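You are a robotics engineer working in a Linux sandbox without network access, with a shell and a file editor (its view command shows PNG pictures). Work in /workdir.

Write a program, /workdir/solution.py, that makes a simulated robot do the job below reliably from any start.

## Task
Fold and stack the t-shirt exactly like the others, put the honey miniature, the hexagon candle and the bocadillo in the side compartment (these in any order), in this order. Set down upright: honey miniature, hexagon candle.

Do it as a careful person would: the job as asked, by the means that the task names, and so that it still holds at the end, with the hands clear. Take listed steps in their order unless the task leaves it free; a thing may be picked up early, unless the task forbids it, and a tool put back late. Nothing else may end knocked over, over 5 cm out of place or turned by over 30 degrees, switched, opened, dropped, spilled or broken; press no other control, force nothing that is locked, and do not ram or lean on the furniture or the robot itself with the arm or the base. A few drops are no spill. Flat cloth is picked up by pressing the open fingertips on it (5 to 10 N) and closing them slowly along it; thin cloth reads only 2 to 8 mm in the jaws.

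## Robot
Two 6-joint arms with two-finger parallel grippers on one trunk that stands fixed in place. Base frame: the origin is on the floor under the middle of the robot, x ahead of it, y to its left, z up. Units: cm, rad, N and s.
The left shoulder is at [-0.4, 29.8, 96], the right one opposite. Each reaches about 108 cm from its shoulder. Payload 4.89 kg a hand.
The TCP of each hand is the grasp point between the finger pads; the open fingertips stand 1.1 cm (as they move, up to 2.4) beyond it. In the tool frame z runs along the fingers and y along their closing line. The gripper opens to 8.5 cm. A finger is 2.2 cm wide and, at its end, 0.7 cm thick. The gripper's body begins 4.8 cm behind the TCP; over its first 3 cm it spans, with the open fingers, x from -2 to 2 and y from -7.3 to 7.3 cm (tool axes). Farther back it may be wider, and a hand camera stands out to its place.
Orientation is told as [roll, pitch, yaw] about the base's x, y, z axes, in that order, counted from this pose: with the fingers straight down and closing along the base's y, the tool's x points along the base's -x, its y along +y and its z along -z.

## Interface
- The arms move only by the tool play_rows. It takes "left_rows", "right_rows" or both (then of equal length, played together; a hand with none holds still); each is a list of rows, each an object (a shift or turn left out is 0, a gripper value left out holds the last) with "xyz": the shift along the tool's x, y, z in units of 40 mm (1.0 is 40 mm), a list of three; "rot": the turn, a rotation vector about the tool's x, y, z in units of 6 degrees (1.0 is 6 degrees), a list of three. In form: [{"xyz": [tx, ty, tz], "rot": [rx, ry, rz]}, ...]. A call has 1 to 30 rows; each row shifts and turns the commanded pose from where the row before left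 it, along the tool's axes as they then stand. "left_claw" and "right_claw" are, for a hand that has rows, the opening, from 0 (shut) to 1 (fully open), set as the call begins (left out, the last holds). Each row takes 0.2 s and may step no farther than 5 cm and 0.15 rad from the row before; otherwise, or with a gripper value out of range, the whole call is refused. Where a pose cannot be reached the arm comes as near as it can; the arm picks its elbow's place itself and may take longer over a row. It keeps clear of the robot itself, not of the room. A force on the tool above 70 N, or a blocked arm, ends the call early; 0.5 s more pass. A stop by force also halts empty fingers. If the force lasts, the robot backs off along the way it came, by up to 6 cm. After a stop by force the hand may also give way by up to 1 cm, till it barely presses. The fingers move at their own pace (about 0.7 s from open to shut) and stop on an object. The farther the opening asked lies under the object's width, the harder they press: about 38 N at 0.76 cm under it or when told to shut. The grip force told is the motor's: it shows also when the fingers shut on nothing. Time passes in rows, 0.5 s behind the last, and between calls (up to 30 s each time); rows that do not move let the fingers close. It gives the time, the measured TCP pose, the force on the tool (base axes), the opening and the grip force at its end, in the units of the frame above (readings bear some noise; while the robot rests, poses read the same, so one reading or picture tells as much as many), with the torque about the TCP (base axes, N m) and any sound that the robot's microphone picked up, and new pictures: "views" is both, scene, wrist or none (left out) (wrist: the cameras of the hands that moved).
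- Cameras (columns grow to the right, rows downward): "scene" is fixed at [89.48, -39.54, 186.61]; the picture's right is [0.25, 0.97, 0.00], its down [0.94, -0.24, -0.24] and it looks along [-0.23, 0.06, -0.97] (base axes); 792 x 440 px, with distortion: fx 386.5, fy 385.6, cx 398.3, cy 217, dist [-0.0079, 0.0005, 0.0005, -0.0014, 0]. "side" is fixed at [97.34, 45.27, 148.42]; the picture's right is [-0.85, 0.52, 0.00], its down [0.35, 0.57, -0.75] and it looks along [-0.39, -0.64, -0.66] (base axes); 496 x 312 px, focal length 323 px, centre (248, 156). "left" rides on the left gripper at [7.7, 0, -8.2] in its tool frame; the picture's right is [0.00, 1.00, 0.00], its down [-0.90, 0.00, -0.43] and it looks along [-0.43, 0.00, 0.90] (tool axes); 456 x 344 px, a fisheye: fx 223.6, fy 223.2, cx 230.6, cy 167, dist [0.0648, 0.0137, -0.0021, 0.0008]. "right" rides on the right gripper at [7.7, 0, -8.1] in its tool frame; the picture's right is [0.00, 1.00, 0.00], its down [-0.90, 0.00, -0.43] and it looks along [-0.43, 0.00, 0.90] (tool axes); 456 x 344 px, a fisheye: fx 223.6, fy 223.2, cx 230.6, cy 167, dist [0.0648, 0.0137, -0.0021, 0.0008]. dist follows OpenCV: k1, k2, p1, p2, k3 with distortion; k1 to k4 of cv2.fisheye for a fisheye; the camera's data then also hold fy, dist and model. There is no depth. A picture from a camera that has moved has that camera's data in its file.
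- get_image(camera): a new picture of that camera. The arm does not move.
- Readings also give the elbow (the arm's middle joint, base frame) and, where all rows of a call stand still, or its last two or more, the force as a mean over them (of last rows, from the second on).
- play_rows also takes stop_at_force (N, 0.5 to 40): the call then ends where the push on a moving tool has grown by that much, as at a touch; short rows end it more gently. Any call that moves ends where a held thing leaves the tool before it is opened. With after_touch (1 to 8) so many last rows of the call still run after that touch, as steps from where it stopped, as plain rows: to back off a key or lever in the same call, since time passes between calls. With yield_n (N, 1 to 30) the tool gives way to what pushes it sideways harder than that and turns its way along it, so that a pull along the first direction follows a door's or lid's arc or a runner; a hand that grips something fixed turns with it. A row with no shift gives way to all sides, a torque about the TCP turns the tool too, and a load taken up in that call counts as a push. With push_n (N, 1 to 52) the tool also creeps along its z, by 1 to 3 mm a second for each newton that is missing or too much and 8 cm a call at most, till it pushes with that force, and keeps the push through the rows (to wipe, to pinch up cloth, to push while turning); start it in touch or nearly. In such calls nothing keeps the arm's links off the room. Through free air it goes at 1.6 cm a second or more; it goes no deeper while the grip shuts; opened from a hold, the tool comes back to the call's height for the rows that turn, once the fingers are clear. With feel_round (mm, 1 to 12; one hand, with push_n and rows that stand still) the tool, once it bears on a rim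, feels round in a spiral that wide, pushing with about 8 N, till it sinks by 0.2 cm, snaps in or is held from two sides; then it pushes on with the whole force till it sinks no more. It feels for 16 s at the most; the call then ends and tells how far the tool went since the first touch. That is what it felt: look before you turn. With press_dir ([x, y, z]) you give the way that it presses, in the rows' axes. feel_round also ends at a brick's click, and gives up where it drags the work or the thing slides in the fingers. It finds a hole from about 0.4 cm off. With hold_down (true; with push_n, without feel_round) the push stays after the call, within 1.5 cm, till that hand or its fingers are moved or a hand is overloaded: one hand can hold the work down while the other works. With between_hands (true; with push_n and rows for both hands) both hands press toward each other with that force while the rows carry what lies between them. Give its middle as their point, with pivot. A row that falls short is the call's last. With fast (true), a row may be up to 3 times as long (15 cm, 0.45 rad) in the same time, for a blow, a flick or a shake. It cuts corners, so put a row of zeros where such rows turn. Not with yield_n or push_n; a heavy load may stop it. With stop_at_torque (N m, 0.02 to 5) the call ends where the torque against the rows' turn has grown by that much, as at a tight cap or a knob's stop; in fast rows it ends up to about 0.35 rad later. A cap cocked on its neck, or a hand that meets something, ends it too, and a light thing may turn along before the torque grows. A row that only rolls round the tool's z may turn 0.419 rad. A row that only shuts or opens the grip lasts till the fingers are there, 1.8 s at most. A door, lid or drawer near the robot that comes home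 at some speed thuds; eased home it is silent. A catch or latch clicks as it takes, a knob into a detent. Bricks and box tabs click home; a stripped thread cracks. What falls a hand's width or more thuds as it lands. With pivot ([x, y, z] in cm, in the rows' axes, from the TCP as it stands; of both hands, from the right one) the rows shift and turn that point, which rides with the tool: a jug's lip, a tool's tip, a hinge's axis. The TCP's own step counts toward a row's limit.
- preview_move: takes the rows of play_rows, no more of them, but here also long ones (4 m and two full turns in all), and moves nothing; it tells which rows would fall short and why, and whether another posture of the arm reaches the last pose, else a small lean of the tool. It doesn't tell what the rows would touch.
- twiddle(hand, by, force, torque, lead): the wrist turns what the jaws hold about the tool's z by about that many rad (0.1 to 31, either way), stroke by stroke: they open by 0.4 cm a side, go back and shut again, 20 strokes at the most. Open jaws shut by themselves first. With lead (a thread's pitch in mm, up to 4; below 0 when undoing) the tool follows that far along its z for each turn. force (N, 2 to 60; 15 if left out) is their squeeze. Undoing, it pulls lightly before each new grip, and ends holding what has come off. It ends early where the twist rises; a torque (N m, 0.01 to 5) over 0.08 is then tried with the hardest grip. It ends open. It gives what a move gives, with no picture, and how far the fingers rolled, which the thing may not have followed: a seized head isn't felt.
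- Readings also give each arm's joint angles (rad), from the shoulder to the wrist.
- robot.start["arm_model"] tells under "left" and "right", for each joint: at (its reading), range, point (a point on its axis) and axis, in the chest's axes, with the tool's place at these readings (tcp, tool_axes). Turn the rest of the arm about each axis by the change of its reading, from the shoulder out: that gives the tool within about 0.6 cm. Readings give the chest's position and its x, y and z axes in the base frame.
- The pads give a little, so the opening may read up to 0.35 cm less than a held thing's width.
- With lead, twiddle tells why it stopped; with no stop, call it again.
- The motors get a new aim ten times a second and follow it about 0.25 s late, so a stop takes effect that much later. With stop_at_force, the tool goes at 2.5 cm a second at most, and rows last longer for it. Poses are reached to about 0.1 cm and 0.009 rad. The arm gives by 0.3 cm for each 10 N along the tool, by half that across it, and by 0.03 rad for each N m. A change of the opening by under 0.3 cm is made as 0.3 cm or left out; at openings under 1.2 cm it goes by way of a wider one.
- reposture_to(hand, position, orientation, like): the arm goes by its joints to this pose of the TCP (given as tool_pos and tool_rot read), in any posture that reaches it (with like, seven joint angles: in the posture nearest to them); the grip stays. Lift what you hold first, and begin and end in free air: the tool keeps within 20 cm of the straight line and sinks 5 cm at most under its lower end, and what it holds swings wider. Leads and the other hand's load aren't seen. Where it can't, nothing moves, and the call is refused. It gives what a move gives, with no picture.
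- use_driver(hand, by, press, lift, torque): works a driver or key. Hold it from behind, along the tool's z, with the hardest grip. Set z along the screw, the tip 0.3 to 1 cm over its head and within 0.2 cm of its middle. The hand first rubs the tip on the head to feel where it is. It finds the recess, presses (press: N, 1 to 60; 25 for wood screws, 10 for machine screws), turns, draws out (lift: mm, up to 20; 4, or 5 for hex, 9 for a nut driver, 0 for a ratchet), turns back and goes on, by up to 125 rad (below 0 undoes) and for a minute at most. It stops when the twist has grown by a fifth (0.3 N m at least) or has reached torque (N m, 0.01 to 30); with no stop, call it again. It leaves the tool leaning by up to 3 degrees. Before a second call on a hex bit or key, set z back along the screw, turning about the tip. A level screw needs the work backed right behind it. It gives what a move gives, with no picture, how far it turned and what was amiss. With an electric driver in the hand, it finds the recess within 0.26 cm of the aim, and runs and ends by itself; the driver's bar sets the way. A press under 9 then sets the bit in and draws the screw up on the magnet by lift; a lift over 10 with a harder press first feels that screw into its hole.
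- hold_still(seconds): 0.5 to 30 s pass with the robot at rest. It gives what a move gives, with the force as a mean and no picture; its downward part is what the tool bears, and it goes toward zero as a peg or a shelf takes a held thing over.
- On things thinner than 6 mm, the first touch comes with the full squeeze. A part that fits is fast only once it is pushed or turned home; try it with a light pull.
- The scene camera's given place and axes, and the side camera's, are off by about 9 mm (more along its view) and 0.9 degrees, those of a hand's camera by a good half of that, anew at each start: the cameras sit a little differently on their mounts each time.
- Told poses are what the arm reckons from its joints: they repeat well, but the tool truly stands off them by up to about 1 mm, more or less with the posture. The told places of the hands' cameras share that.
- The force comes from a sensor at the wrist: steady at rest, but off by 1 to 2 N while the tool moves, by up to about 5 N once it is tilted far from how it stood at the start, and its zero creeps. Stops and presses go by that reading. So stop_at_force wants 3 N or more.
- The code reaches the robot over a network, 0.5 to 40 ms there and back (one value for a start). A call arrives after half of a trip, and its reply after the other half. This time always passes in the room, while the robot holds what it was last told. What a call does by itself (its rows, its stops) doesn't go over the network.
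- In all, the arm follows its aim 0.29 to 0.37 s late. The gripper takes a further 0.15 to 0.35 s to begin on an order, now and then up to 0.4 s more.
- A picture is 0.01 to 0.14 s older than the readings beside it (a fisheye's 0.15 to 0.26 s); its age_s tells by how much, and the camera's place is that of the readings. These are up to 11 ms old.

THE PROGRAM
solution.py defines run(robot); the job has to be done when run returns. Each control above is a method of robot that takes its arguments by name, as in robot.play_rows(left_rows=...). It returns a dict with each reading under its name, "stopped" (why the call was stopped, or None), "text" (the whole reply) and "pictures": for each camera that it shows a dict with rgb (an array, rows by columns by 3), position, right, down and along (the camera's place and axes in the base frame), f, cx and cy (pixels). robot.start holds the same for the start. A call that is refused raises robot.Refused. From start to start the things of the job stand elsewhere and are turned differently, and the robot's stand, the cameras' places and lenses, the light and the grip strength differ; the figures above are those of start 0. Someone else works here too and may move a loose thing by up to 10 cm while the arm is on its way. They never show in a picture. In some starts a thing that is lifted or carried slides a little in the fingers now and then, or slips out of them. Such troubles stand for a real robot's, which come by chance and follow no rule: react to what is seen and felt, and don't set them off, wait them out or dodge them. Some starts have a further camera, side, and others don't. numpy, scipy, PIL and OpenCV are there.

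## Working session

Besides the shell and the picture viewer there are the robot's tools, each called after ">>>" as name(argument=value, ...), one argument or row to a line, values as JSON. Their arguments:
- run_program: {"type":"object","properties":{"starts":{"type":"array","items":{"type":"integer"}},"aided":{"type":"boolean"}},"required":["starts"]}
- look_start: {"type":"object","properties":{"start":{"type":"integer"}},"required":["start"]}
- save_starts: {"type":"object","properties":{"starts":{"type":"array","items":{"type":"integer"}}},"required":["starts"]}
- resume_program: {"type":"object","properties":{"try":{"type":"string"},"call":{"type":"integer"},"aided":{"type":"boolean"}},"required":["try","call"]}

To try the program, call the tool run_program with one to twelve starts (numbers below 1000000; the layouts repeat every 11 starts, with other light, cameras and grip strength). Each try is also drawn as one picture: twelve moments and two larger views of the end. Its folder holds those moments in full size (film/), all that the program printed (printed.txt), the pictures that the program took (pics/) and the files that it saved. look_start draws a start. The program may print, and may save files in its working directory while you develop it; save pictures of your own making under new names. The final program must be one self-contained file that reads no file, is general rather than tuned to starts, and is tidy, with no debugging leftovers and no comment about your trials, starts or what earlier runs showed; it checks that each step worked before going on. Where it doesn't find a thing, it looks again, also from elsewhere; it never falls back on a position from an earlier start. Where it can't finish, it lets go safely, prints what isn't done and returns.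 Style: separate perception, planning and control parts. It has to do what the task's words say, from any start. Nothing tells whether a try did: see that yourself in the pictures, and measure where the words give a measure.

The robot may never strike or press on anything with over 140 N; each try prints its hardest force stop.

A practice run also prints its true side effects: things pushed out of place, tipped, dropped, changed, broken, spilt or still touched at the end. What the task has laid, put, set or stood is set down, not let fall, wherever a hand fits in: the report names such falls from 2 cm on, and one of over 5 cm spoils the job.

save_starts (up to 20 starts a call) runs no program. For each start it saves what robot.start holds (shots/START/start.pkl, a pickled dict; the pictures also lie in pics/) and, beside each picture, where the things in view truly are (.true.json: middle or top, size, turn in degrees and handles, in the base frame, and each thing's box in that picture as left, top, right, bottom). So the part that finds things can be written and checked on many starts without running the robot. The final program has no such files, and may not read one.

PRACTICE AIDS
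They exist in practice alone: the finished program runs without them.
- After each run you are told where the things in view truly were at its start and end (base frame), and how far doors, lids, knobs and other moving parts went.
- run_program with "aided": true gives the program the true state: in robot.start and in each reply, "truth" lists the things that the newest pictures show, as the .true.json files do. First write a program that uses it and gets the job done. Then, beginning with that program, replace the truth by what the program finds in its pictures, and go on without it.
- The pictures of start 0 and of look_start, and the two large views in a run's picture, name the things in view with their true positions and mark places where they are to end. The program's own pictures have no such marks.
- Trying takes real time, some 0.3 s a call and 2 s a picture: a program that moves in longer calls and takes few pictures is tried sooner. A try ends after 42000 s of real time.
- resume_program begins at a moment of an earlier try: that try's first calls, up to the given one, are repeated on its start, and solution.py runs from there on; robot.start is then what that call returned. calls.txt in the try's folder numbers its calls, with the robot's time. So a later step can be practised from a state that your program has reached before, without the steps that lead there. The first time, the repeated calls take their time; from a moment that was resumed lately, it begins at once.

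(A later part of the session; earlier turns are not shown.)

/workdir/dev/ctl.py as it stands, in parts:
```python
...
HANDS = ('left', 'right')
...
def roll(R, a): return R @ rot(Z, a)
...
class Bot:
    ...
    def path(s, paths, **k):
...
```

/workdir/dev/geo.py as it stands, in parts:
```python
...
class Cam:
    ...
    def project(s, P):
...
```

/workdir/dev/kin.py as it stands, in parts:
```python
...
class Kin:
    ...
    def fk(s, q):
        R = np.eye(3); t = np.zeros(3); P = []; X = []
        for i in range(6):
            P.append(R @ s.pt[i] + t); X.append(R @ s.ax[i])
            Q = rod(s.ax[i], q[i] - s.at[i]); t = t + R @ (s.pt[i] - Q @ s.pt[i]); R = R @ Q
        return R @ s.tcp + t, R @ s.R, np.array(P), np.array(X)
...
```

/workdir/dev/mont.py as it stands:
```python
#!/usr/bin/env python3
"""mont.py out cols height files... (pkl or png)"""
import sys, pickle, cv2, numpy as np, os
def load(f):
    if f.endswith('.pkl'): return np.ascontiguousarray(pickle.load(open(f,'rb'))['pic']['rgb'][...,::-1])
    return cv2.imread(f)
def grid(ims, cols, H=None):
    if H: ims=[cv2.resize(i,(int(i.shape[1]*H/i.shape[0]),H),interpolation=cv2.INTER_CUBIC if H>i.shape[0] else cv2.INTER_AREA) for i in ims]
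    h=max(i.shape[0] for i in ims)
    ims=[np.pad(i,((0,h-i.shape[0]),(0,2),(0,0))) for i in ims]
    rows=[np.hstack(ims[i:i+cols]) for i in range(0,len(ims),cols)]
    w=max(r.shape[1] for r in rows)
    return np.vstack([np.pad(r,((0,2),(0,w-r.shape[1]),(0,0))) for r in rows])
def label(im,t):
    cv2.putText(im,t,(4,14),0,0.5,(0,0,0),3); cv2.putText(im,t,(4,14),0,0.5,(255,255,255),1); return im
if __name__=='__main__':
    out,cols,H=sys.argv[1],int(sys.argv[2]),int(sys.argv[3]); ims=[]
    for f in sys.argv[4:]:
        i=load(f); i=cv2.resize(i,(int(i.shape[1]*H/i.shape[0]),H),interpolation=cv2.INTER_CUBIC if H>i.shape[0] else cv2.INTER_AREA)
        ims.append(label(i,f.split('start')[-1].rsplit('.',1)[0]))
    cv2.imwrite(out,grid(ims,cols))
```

>>> resume_program(
  try="005_start57",
  call=1,
  aided=true,
)

```text
start 57: the program ran to its end; ended at 11 s after 4 calls; force stops 0; side effects: none; picture: runs/006_start57/film.png
truly, at the start (base frame, cm): yellow t-shirt middle [77.2, -4.7, 77.7], its own corners (two of the hem, then the upper outer ends) [[80.7, -4.3, 74.7], [77.5, -3.0, 74.6], [71.2, 3.8, 74.6], [79.7, -14.6, 75.0]], the middle of its top edge [73.0, -6.9, 74.7], 19% lying open; honey miniature middle [73.7, 45.1, 78.1], turned 86.0 degrees; side compartment top [97.6, 70.1, 75.1], turned 86.0 degrees; hexagon candle middle [74.2, 52.4, 77.8], turned 86.0 degrees; bocadillo middle [74.7, 60.3, 76.6], turned 86.0 degrees; gift board middle [74.2, 52.9, 74.9], turned 86.0 degrees
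truly, at the end (base frame, cm): yellow t-shirt middle [77.2, -4.7, 77.7], its own corners (two of the hem, then the upper outer ends) [[80.7, -4.3, 74.7], [77.5, -3.0, 74.6], [71.2, 3.8, 74.6], [79.7, -14.6, 75.0]], the middle of its top edge [73.0, -6.9, 74.7], 19% lying open; honey miniature middle [73.7, 45.1, 78.1], turned 86.0 degrees; side compartment top [97.6, 70.1, 75.1], turned 86.0 degrees; hexagon candle middle [74.2, 52.4, 77.8], turned 86.0 degrees; bocadillo middle [74.7, 60.3, 76.6], turned 86.0 degrees
begin 01:20:42 runs/006_start57 2.8
shut 1 2.3 0.0
open 1 1.2 4.29
shut 4 2.0 0.0
open 4 2.2 4.22
end 01:21:14
```

>>> resume_program(
  try="005_start68",
  call=1,
  aided=true,
)

```text
start 68: the program ran to its end; ended at 10 s after 4 calls; force stops 0; side effects: none; picture: runs/007_start68/film.png
truly, at the start (base frame, cm): yellow t-shirt middle [77.2, -4.7, 77.7], its own corners (two of the hem, then the upper outer ends) [[80.7, -4.3, 74.7], [77.5, -3.0, 74.6], [71.2, 3.8, 74.6], [79.7, -14.6, 75.0]], the middle of its top edge [73.0, -6.9, 74.7], 19% lying open; honey miniature middle [73.7, 45.1, 78.1], turned 86.0 degrees; side compartment top [97.6, 70.1, 75.1], turned 86.0 degrees; hexagon candle middle [74.2, 52.4, 77.8], turned 86.0 degrees; bocadillo middle [74.7, 60.3, 76.6], turned 86.0 degrees; gift board middle [74.2, 52.9, 74.9], turned 86.0 degrees
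truly, at the end (base frame, cm): yellow t-shirt middle [77.2, -4.7, 77.7], its own corners (two of the hem, then the upper outer ends) [[80.7, -4.3, 74.7], [77.5, -3.0, 74.6], [71.2, 3.8, 74.6], [79.7, -14.6, 75.0]], the middle of its top edge [73.0, -6.9, 74.7], 19% lying open; honey miniature middle [73.7, 45.1, 78.1], turned 86.0 degrees; side compartment top [97.6, 70.1, 75.1], turned 86.0 degrees; hexagon candle middle [74.2, 52.4, 77.8], turned 86.0 degrees; bocadillo middle [74.7, 60.3, 76.6], turned 86.0 degrees
begin 01:22:16 runs/007_start68 2.1
shut 1 2.3 0.0
open 1 1.7 4.22
shut 4 2.0 0.0
open 4 2.1 4.29
end 01:22:51
```

```bash
cd /workdir/dev; cat > t7.py <<'EOF'
import pickle, numpy as np
from ctl import *
np.set_printoptions(precision=2, suppress=True)
st=pickle.load(open('../shots/0/start.pkl','rb'))
print([k for k in st])
for h in HANDS:
    m=st['arm_model'][h]
    print(h)
    for k in m: print(k, np.array(m[k]).round(2).tolist())
    K=Kin(st,h); q=np.array(st[h+'_joint angles'])[K.J]; p,R,P,X=K.fk(q); print(q,p); print(np.c_[P,X])
for s in range(0,20,3):
    st=pickle.load(open(f'../shots/{s}/start.pkl','rb')); print(s, st['chest position'], st['left_tool_pos'], st['right_tool_pos'], st['left_joint angles'], st['right_joint angles'])
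EOF
python t7.py
```

```text
['stopped', 'text', 'clock', 'left_tool_pos', 'left_tool_rot', 'left_force', 'left_torque', 'left_width', 'left_grip_force', 'left_joint angles', 'left_elbow', 'right_tool_pos', 'right_tool_rot', 'right_force', 'right_torque', 'right_width', 'right_grip_force', 'right_joint angles', 'right_elbow', 'chest position', 'chest axes', 'pictures', 'arm_model']
left
at [0.48, 0.36, 0.0, 1.41, 1.77, 1.57, 0.48]
range [[-2.97, 2.97], [-1.66, 1.95], [0.0, 0.0], [0.03, 2.86], [-1.15, 4.76], [-2.97, 2.97], [-3.05, 3.05]]
point [[6.0, 42.0, 0.0], [-0.41, 29.78, 0.0], [-0.41, 29.78, 0.0], [19.06, 34.36, 39.72], [53.09, 16.52, 31.94], [47.19, 5.27, 31.94], [56.05, 0.63, 21.94]]
axis [[0.0, 0.0, -1.0], [0.46, 0.89, 0.0], [0.0, 0.0, 0.0], [0.46, 0.89, 0.0], [-0.46, -0.89, 0.0], [0.89, -0.46, -0.0], [0.0, -0.0, 1.0]]Traceback (most recent call last):
  File "/workdir/dev/t7.py", line 9, in <module>
    for k in m: print(k, np.array(m[k]).round(2).tolist())
                         ~~~~~~~~~~~~~~~~~~~~^^^
numpy._core._exceptions._UFuncOutputCastingError: Cannot cast ufunc 'multiply' output from dtype('float64') to dtype('bool') with casting rule 'same_kind'
```

```bash
cd /workdir/dev; sed -i 's/np.array(m\[k\]).round(2).tolist()/np.array(m[k],float).round(2).tolist()/' t7.py; python t7.py | tail -n +6
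```

```text
axis [[0.0, 0.0, -1.0], [0.46, 0.89, 0.0], [0.0, 0.0, 0.0], [0.46, 0.89, 0.0], [-0.46, -0.89, 0.0], [0.89, -0.46, -0.0], [0.0, -0.0, 1.0]]
slides [0.0, 0.0, 0.0, 0.0, 0.0, 0.0, 0.0]
tcp [56.05, 0.63, 7.73]
tool_axes [[-1.0, 0.0, 0.0], [0.0, 1.0, 0.0], [-0.0, 0.0, -1.0]]
[0.48 0.36 1.41 1.77 1.57 0.48] [ 56.03   0.64 103.75]
[[  5.99  42.    95.99   0.     0.    -1.  ]
 [ -0.42  29.78  95.99   0.46   0.89   0.  ]
 [ 19.03  34.37 135.72   0.46   0.89   0.  ]
 [ 53.06  16.52 127.96  -0.46  -0.89   0.  ]
 [ 47.16   5.27 127.96   0.89  -0.46   0.  ]
 [ 56.02   0.64 117.96  -0.    -0.     1.  ]]
right
at [-0.81, -0.17, 0.0, 2.05, 1.88, 1.57, -0.82]
range [[-2.97, 2.97], [-1.66, 1.95], [0.0, 0.0], [0.03, 2.86], [-1.15, 4.76], [-2.97, 2.97], [-3.05, 3.05]]
point [[6.0, -42.0, 0.0], [16.04, -32.53, 0.0], [16.04, -32.53, 0.0], [1.69, -36.41, 41.92], [27.3, -63.57, 29.96], [36.54, -54.86, 29.96], [43.42, -62.1, 19.95]]
axis [[0.0, 0.0, 1.0], [0.73, 0.69, 0.0], [0.0, 0.0, 0.0], [0.73, 0.69, 0.0], [-0.73, -0.69, 0.0], [-0.69, 0.73, 0.0], [0.0, 0.0, -1.0]]
slides [0.0, 0.0, 0.0, 0.0, 0.0, 0.0, 0.0]
tcp [43.45, -62.06, 5.75]
tool_axes [[-1.0, -0.0, -0.0], [-0.0, 1.0, 0.0], [0.0, 0.0, -1.0]]
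[-0.81 -0.17  2.05  1.88  1.57 -0.82] [ 43.44 -62.06 101.73]
[[  5.99 -42.    95.99   0.     0.     1.  ]
 [ 16.03 -32.53  95.99   0.73   0.69   0.  ]
 [  1.68 -36.41 137.91   0.73   0.69   0.  ]
 [ 27.28 -63.57 125.94  -0.73  -0.69   0.  ]
 [ 36.52 -54.87 125.94  -0.69   0.73   0.  ]
 [ 43.4  -62.11 115.93   0.     0.    -1.  ]]
0 [-0.01, -0.0, 95.99] [56.07, 0.63, 103.73] [43.46, -62.05, 101.76] [0.483, 0.363, 0.0, 1.407, 1.77, 1.571, 0.483] [-0.815, -0.166, 0.0, 2.047, 1.88, 1.567, -0.817]
3 [-0.01, -0.0, 96.0] [55.97, -0.76, 101.93] [41.43, -56.98, 103.2] [0.503, 0.393, 0.0, 1.414, 1.806, 1.569, 0.501] [-0.756, -0.288, 0.0, 2.1, 1.813, 1.571, -0.756]
6 [-0.01, 0.01, 95.97] [56.03, -1.64, 103.27] [51.73, -48.29, 104.69] [0.515, 0.401, 0.0, 1.367, 1.768, 1.571, 0.513] [-0.431, -0.091, 0.0, 1.904, 1.812, 1.571, -0.431]
9 [-0.0, 0.0, 95.99] [55.77, -5.26, 104.11] [41.48, -58.96, 103.73] [0.564, 0.452, 0.0, 1.269, 1.721, 1.571, 0.562] [-0.794, -0.267, 0.0, 2.072, 1.805, 1.571, -0.796]
12 [0.02, 0.01, 96.01] [46.63, -8.51, 103.34] [37.81, -46.46, 104.75] [0.686, 0.363, 0.0, 1.419, 1.782, 1.571, 0.684] [-0.571, -0.483, 0.0, 2.175, 1.691, 1.569, -0.574]
15 [-0.02, -0.01, 96.01] [56.05, -0.53, 106.94] [42.12, -46.8, 105.8] [0.499, 0.37, 0.0, 1.316, 1.684, 1.571, 0.499] [-0.51, -0.358, 0.0, 2.077, 1.717, 1.569, -0.51]
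18 [0.02, -0.01, 96.01] [55.9, -4.35, 106.52] [51.98, -54.24, 111.37] [0.55, 0.431, 0.0, 1.239, 1.67, 1.571, 0.55] [-0.546, -0.082, 0.0, 1.723, 1.641, 1.571, -0.546]
```

```bash
cd /workdir; python - <<'EOF'
import json
for s in (2,4):
  seen=set()
  for c in ('side','scene','left'):
    for t in json.load(open(f'shots/{s}/pics/000_{c}.true.json'))['things']:
        if ('folded' in t['name'] or 'hamper' in t['name'] or 'compart' in t['name']) and (t['name'],str(t.get('centre'))) not in seen:
            seen.add((t['name'],str(t.get('centre')))); print(s,c,{k:v for k,v in t.items() if 'box' not in k})
EOF
python - <<'EOF'
import sys; sys.path.insert(0,'/workdir/dev')
from mont import *
a=load('/workdir/runs/005_start57/s_side.pkl')[0:110,180:400]
b=cv2.imread('/workdir/shots/0/pics/000_scene.png')[20:170,150:340]
c=cv2.imread('/workdir/shots/0/pics/000_side.png')
cv2.imwrite('/workdir/v/a.png',grid([a,b,c],3,400))
EOF
```

```text
2 side {'name': 'side compartment', 'top': [97.6, 70.1, 75.1], 'size': [9.0, 26.4], 'yaw': 86.0}
4 side {'name': 'side compartment', 'top': [44.4, -5.0, 75.1], 'size': [9.0, 26.4], 'yaw': 142.0}
4 side {'name': 'folded yellow t-shirt', 'centre': [58.4, -15.7, 78.2], 'size': [18.9, 22.9, 2.1], 'yaw': 143.0, 'tilt': 0, 'foot_top_z': [77.2, 79.3]}
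4 side {'name': 'gift hamper', 'centre': [54.5, -12.8, 76.3], 'size': [36.0, 28.0, 3.6], 'yaw': 142.0, 'tilt': 0, 'foot_top_z': [74.5, 78.1]}
4 side {'name': 'folded yellow t-shirt', 'centre': [58.5, -16.5, 76.1], 'size': [18.9, 22.9, 2.1], 'yaw': 142.0, 'tilt': 0, 'foot_top_z': [74.9, 77.3]}
```

View /workdir/v/a.png

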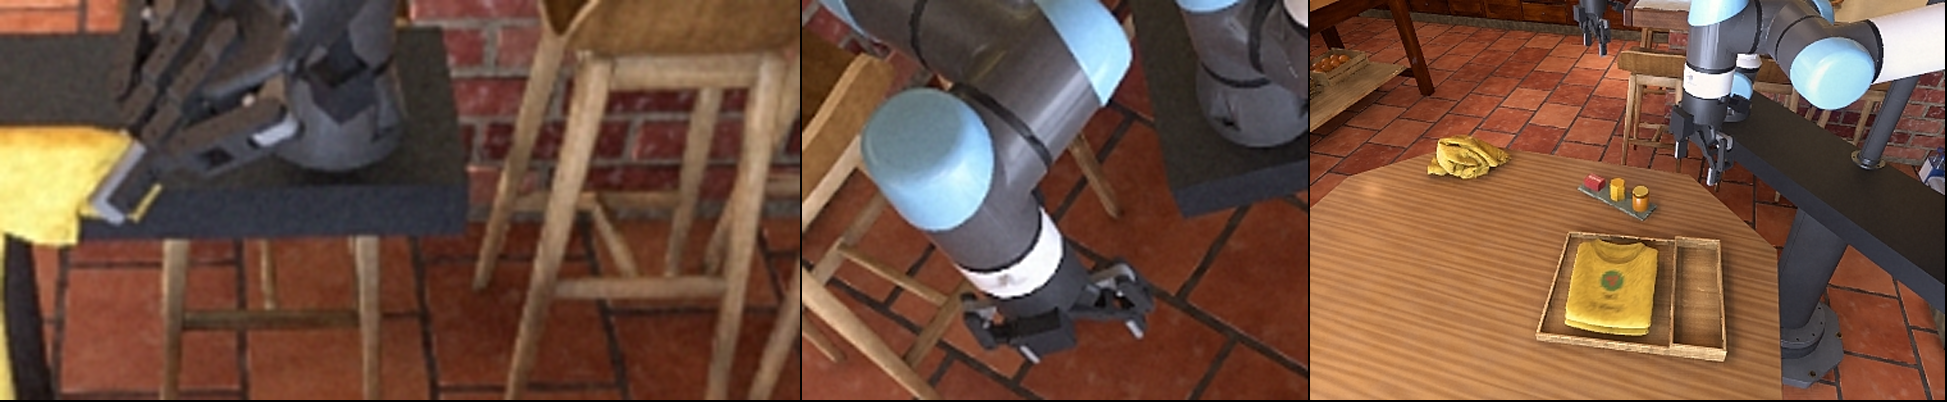

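```bash
cd /workdir; python - <<'EOF'
import sys,pickle; sys.path.insert(0,'/workdir/dev')
from mont import *; from ctl import *
st=pickle.load(open('shots/0/start.pkl','rb'))
for h in HANDS: print(h, st[h+'_tool_pos'], st[h+'_tool_rot'], st['pictures'][h]['position'], st['pictures'][h]['along'], st['pictures'][h]['down'])
ims=[]
for c,h,box in (('side','left',(240,0,400,160)),('scene','right',(170,50,310,170)),('scene','left',(460,40,620,160))):
    C=Cam(st['pictures'][c]); im=cv2.resize(np.ascontiguousarray(C.rgb[...,::-1]),None,fx=4,fy=4,interpolation=cv2.INTER_CUBIC)
    for p,col in ((st[h+'_tool_pos'],(0,255,0)),(st['pictures'][h]['position'],(0,0,255))):
        cv2.circle(im,tuple((C.project(np.array(p))*4+2).astype(int)),5,col,2)
    ims.append(im[box[1]*4:box[3]*4,box[0]*4:box[2]*4])
cv2.imwrite('v/a.png',grid(ims,3,400))
EOF
```

```text
left [56.07, 0.63, 103.73] [0.0, 0.0, 0.0] [ 48.4   0.6 111.9] [ 0.4 -0.  -0.9] [ 0.9 -0.   0.4]
right [43.46, -62.05, 101.76] [0.004, -0.002, 0.002] [ 35.8 -62.1 109.8] [ 0.4  0.  -0.9] [0.9 0.  0.4]
```

View /workdir/v/a.png

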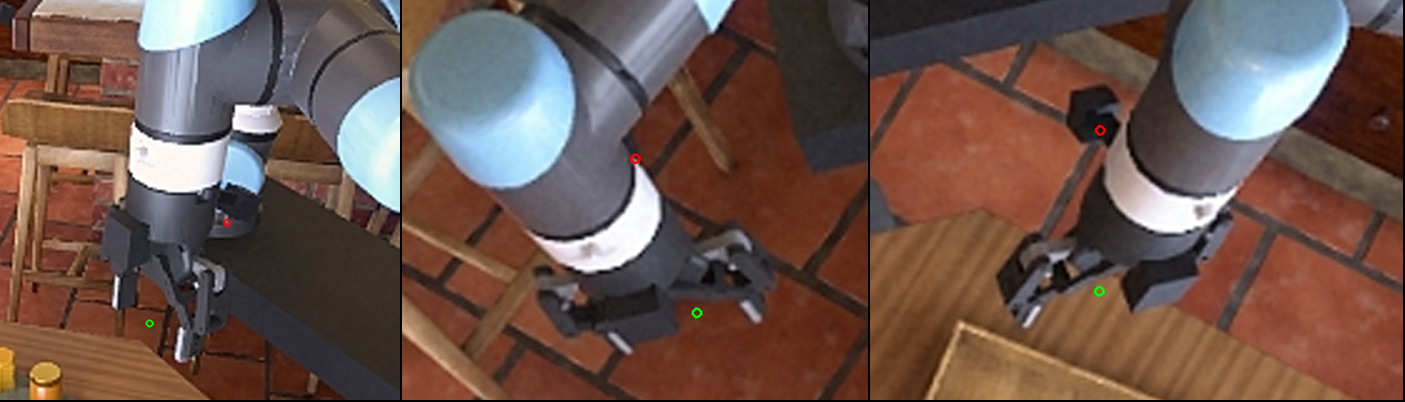

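```bash
cd /workdir/dev; cat > mot.py <<'EOF'
"""Pose = [x, y, z, yaw, lean_x, lean_y] of the shut fingertips."""
import numpy as np, time, pickle, os
from scipy.spatial.transform import Rotation as Rot
from geo import *
np.set_printoptions(precision=1, suppress=True, linewidth=200)
HANDS = ('left', 'right'); OTHER = {'left': 'right', 'right': 'left'}
BASE = {'left': np.array([6., 42., 96.]), 'right': np.array([6., -42., 96.])}
SIDE = {'left': 1, 'right': -1}
R0 = np.diag([-1., 1., -1.]); UP = np.array([0, 0, 1., 0, 0, 0]); TIP = 2.45
def unit(v):
    v = np.asarray(v, float); return v/np.linalg.norm(v)
def hd(a): return np.array([np.cos(a), np.sin(a)])
def az(v): return np.arctan2(v[1], v[0])
def wrap(a): return (a + np.pi) % (2*np.pi) - np.pi
def pose(xy, z, yaw, tilt=0., toward=None): return np.r_[xy[:2], z, yaw, tilt*hd(yaw if toward is None else toward)]
def axes(P): return Rot.from_rotvec([P[5], -P[4], 0]).as_matrix() @ Rot.from_euler('z', P[3]).as_matrix() @ R0
def tcp(P):
    R = axes(P); return P[:3] - R[:, 2]*TIP, R
def from_tcp(p, rpy, near):
    R = Rot.from_euler('xyz', rpy).as_matrix() @ R0; z = R[:, 2]
    lean = z[:2]/max(np.hypot(*z[:2]), 1e-9)*np.arccos(np.clip(-z[2], -1, 1))
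    Q = Rot.from_rotvec([-lean[1], lean[0], 0]).as_matrix() @ R @ R0
    return np.r_[p + z*TIP, near + wrap(np.arctan2(Q[1, 0], Q[0, 0]) - near), lean]
def retreat(w): return 1.35*(w/8.5)**2.4
def arm(h, P):
    """slack of reach (cm), wrist roll (rad), height of wrist 1"""
    p, R = tcp(P); z = R[:, 2]; c = p - 24.2*z - BASE[h]; rho = max(np.hypot(*c[:2]), 14)
    a = az(c) + SIDE[h]*np.arcsin(13.3/rho); n = np.r_[-np.sin(a), np.cos(a), 0]
    out = unit(np.cross(z, n)); w = c - 10*out + SIDE[h]*13.3*n
    return 81.6 - np.linalg.norm(w), np.arctan2(R[:, 1] @ out, -R[:, 0] @ out), w[2] + 96
def radial(h, xy): return az(np.asarray(xy)[:2] - BASE[h][:2])
def grip_pose(h, xy, z, closing, yaw=None, most=0.62):
    """fingertips level, closing along heading `closing`; least lean that reaches"""
    r = radial(h, xy)
    if yaw is None: yaw = r + wrap(2*(closing + np.pi/2 - r))/2
    sg = np.sign(np.cos(yaw - r))
    for t in np.arange(0, most + .01, most/7):
        P = pose(xy, z, yaw, t*sg)
        if min(arm(h, P)[0], arm(h, P + UP*4)[0]) > 1.0: break
    return P
def reach_pose(h, xy, z, yaw, most=0.62):
    for t in np.arange(0, most + .01, most/7):
        P = pose(xy, z, yaw, t, radial(h, xy))
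        if arm(h, P)[0] > 1.0: break
    return P

class Bot:
    def __init__(s, robot):
        s.r = robot; s.last = robot.start; s.t0 = time.time(); s.f = open('log.txt', 'a'); s.calls = 0; s.truth = {}; s.npic = 0
        s.cmd = {h: np.zeros(6) for h in HANDS}; s.sync(); s.note_truth(robot.start)
    def note_truth(s, r):
        for t in r.get('truth') or []:
            if t['name'].startswith('folded') and t['centre'][2] < 77: continue
            s.truth[t['name']] = t
    def say(s, *a): print(*a, file=s.f, flush=True)
    def at(s, h): return from_tcp(np.array(s.last[h+'_tool_pos']), s.last[h+'_tool_rot'], s.cmd[h][3])
    def force(s, h): return np.array(s.last[h+'_force'])
    def width(s, h): return s.last[h+'_width']
    def sync(s, hands=HANDS):
        for h in hands: s.cmd[h] = s.at(h)
    def log(s, tag='', hands=HANDS):
        L = s.last
        s.say(f"#{s.calls} [{L['clock']:.1f}s r{time.time()-s.t0:.0f}] {tag}", *[f"{h[0].upper()}{s.at(h)[:2]} z{s.at(h)[2]:.2f} F{s.force(h)} w{s.width(h)}" for h in hands], L.get('stopped') or '')
    def play(s, **k):
        s.last = s.r.play_rows(**k); s.calls += 1
        short = [l for l in s.last['text'].split('\n') if 'out of reach' in l or 'short' in l or 'would meet' in l]
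        if short: s.say('   !!', short[0][:200])
        if s.last['stopped'] and 'stop_at_force' not in k: s.say('   !!', s.last['stopped'])
        if s.last['stopped'] or short or 'push_n' in k: s.sync([h for h in HANDS if h+'_rows' in k])
        return not (s.last['stopped'] or short)
    def plan(s, ways, step, turn, smooth):
        hands = [h for h in HANDS if any(h in w for w in ways)]; W = {h: [s.cmd[h]] for h in hands}; T = [0.]
        for w in ways:
            n = w.get('n', 1e-6)
            for h in hands:
                a = W[h][-1]; b = np.array(w.get(h, a), float); W[h].append(b); (p, R), (q, Q) = tcp(a), tcp(b)
                n = max(n, (np.linalg.norm(b[:3] - a[:3]) + TIP*np.linalg.norm(b[4:] - a[4:]))/step, (abs(b[3] - a[3]) + np.linalg.norm(b[4:] - a[4:]))/turn)
            T.append(T[-1] + n)
        N = int(np.ceil(T[-1])); t = np.arange(N + 1)*T[-1]/N; out = {}
        for h in hands:
            X = np.stack([np.interp(t, T, np.array(W[h])[:, i]) for i in range(6)], 1)
            if smooth > 1:
                k = np.ones(int(np.ceil(smooth))); k[[0, -1]] -= (len(k) - smooth)/2; k /= k.sum(); m = len(k) - 1
                X = np.vstack([X[:1]]*m + [X] + [X[-1:]]*m); X = np.stack([np.convolve(X[:, i], k, 'valid') for i in range(6)], 1)
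            out[h] = X[1:]
        return out
    def go(s, *ways, step=4.8, turn=0.14, smooth=1, **k):
        if step > 5 or turn > 0.15: k['fast'] = True
        paths = s.plan(ways, step, turn, smooth); n = len(next(iter(paths.values())))
        for i in range(0, n, 30):
            rows = {}
            for h, X in paths.items():
                p, R = tcp(s.cmd[h]); out = []
                for P in X[i:i+30]:
                    q, Q = tcp(P)
                    out.append({'xyz': list(R.T @ (q - p)/4), 'rot': list(Rot.from_matrix(R.T @ Q).as_rotvec()/np.radians(6))}); p, R = q, Q
                s.cmd[h] = P; rows[h+'_rows'] = out
            if not s.play(**rows, **k): return False
        return True
    def move(s, h, *poses, claw=None, **k):
        if claw is not None: k[h+'_claw'] = claw/8.5
        return s.go(*[{h: P} for P in poses], **k)
    def claw(s, h, w, n=1): return s.play(**{h+'_rows': [{}]*n, h+'_claw': w/8.5})
    def pic(s, c, tag=None, **extra):
        r = s.r.get_image(camera=c); p = r['pictures'][c]; s.calls += 1; s.note_truth(r)
        if tag:
            pickle.dump({'pic': p, 'truth': r.get('truth'), 'state': {k: v for k, v in r.items() if k not in ('pictures', 'text')}, **extra}, open(f'{s.npic:02d}{tag}_{c}.pkl', 'wb')); s.npic += 1
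        return Cam(p)
    def shirt(s):
        t = s.truth['yellow t-shirt']; return np.vstack([t['own_corners'], t['neck']])
EOF
cat > t8.py <<'EOF'
from mot import *
from kin import Kin
st=pickle.load(open('../shots/0/start.pkl','rb')); rng=np.random.default_rng(0)
for h in HANDS:
    K=Kin(st,h); q0=np.array(st[h+'_joint angles'])[K.J]
    for i in range(5):
        q=q0+rng.normal(0,0.35,6); p,R,P,X=K.fk(q); Pz=from_tcp(p,Rot.from_matrix(R@R0).as_euler('xyz'),0)
        print(h, np.round(arm(h,Pz),2).tolist(), round(81.6-np.sqrt(42.5**2+39.2**2+2*42.5*39.2*np.cos(q[2])),2), round(q[5],2), round(P[3][2],1), np.abs(tcp(Pz)[1]-R).max()<1e-6)
EOF
python t8.py; python - <<'EOF'
import json
for s in range(20):
  for c in ('side','scene','left','right'):
    for t in json.load(open(f'/workdir/shots/{s}/pics/000_{c}.true.json'))['things']:
        if s%11==2 and 'folded' in t['name']: print(s,c,t['centre'],t['yaw'])
EOF
```

```text
left [25.54, -0.61, 121.93] 25.55 0.61 121.9 True
left [13.25, -0.5, 117.63] 13.25 0.5 117.6 True
left [9.32, -0.37, 148.84] 9.32 0.37 148.8 True
left [18.07, -0.61, 108.26] 18.09 0.61 108.3 True
left [12.94, -0.56, 136.29] 12.94 0.56 136.3 True
right [37.06, -0.69, 130.22] 37.07 -0.69 130.2 True
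right [48.87, -0.28, 117.41] 48.89 -0.29 117.4 True
right [42.23, -0.13, 113.72] 42.25 -0.13 113.7 True
right [43.4, -0.59, 106.06] 43.42 -0.59 106.1 True
right [44.32, -1.05, 116.37] 44.33 -1.05 116.4 True
```

```bash
cd /workdir/dev; cat > site_.py <<'EOF'
from mot import *
HALF = np.array([[15.5,0],[15.7,12],[16,25],[21,25],[24.5,32],[15,40],[6,44]])
OUT = np.vstack([HALF, HALF[::-1]*[-1,1], [[0,0]]])
def outside(poly, p):
    """signed distance (approx. at corners) of points to a convex polygon, >0 outside"""
    e = np.roll(poly, -1, 0) - poly; n = np.c_[e[:, 1], -e[:, 0]]/np.linalg.norm(e, axis=1)[:, None]
    n *= np.sign(((poly - poly.mean(0))*n).sum(1))[:, None]
    return (p @ n.T - (poly*n).sum(1)).max(-1)
class Frame:
    """x toward the right of someone at the hem, y from hem to collar"""
    def __init__(s, o, a): s.o = np.array(o[:2], float); s.a = a; s.M = np.array([hd(a - np.pi/2), hd(a)])
    def __call__(s, p): return s.o + np.asarray(p, float) @ s.M
    def local(s, p): return (np.asarray(p)[..., :2] - s.o) @ s.M.T
def plan_site(d):
    X, Y, A = np.meshgrid(np.arange(40, 90, 1.), np.arange(-80, 40, 1.), np.radians(np.arange(-30, 70, 4)), indexing='ij')
    o = np.stack([X, Y], -1).reshape(-1, 2); A = A.ravel(); ey = np.c_[np.cos(A), np.sin(A)]; ex = np.c_[ey[:, 1], -ey[:, 0]]
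    W = lambda p: o + p[0]*ex + p[1]*ey
    r = lambda h, p: np.linalg.norm(W(p) - BASE[h][:2], axis=1)
    m = [-outside(d['table'], W(p)) - 1 for p in OUT] + [outside(d['hamper'], W(p)) - 1 for p in OUT] + [outside(d['board'], W(p)) - 2.5 for p in OUT]
    m += [103.5 - r('left', (-22, 30)), 103.5 - r('right', (22, 30)), 106 - r('left', (-22, 4))]
    m += [101 - np.minimum(r('left', p), r('right', p)) for p in [(21, 29), (-21, 29), (14, 1), (-14, 1), (0, 38)]]
    m = np.array(m); c = np.exp(-np.clip(m, -30, 30)/1.5).sum(0); i = c.argmin()
    return Frame(o[i], A[i]), m[:, i].min()
if __name__ == '__main__':
    for L, d in pickle.load(open('layouts.pkl', 'rb')).items():
        F, m = plan_site(d); print(L, F.o, round(np.degrees(F.a)), round(m, 1), 'Rreach', *[np.linalg.norm(F(p) - BASE['right'][:2]).round() for p in [(22,30),(-22,30),(0,38),(0,0)]], 'L', *[np.linalg.norm(F(p) - BASE['left'][:2]).round() for p in [(-22,30),(-22,4),(-14,1),(-8,40)]])
EOF
time python site_.py
```

```text
0 [ 68. -42.] 14 1.4 Rreach 97.0 90.0 99.0 62.0 L 102.0 86.0 92.0 119.0
1 [ 67. -48.] 18 1.4 Rreach 98.0 86.0 97.0 61.0 L 102.0 89.0 96.0 119.0
2 [63. 10.] 2 1.2 Rreach 93.0 114.0 109.0 77.0 L 87.0 61.0 60.0 99.0
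3 [ 66. -46.] 22 4.7 Rreach 97.0 84.0 96.0 60.0 L 98.0 86.0 93.0 115.0
4 [ 63. -66.] 38 4.4 Rreach 97.0 68.0 87.0 62.0 L 99.0 100.0 108.0 114.0
5 [ 65. -58.] 30 4.4 Rreach 98.0 76.0 92.0 61.0 L 99.0 94.0 102.0 116.0
6 [ 68. -46.] 22 3.2 Rreach 99.0 86.0 98.0 62.0 L 99.0 88.0 94.0 116.0
7 [ 67. -68.] 38 -0.9 Rreach 101.0 72.0 91.0 66.0 L 103.0 103.0 112.0 118.0
8 [ 62. -68.] 30 -0.6 Rreach 98.0 71.0 89.0 62.0 L 104.0 101.0 109.0 120.0
9 [ 68. -47.] 18 1.2 Rreach 99.0 87.0 98.0 62.0 L 102.0 89.0 95.0 120.0
10 [51.  4.] -22 -1.4 Rreach 66.0 98.0 86.0 64.0 L 86.0 60.0 57.0 97.0
real	0m10.162s
user	0m16.199s
sys	0m1.309s
```

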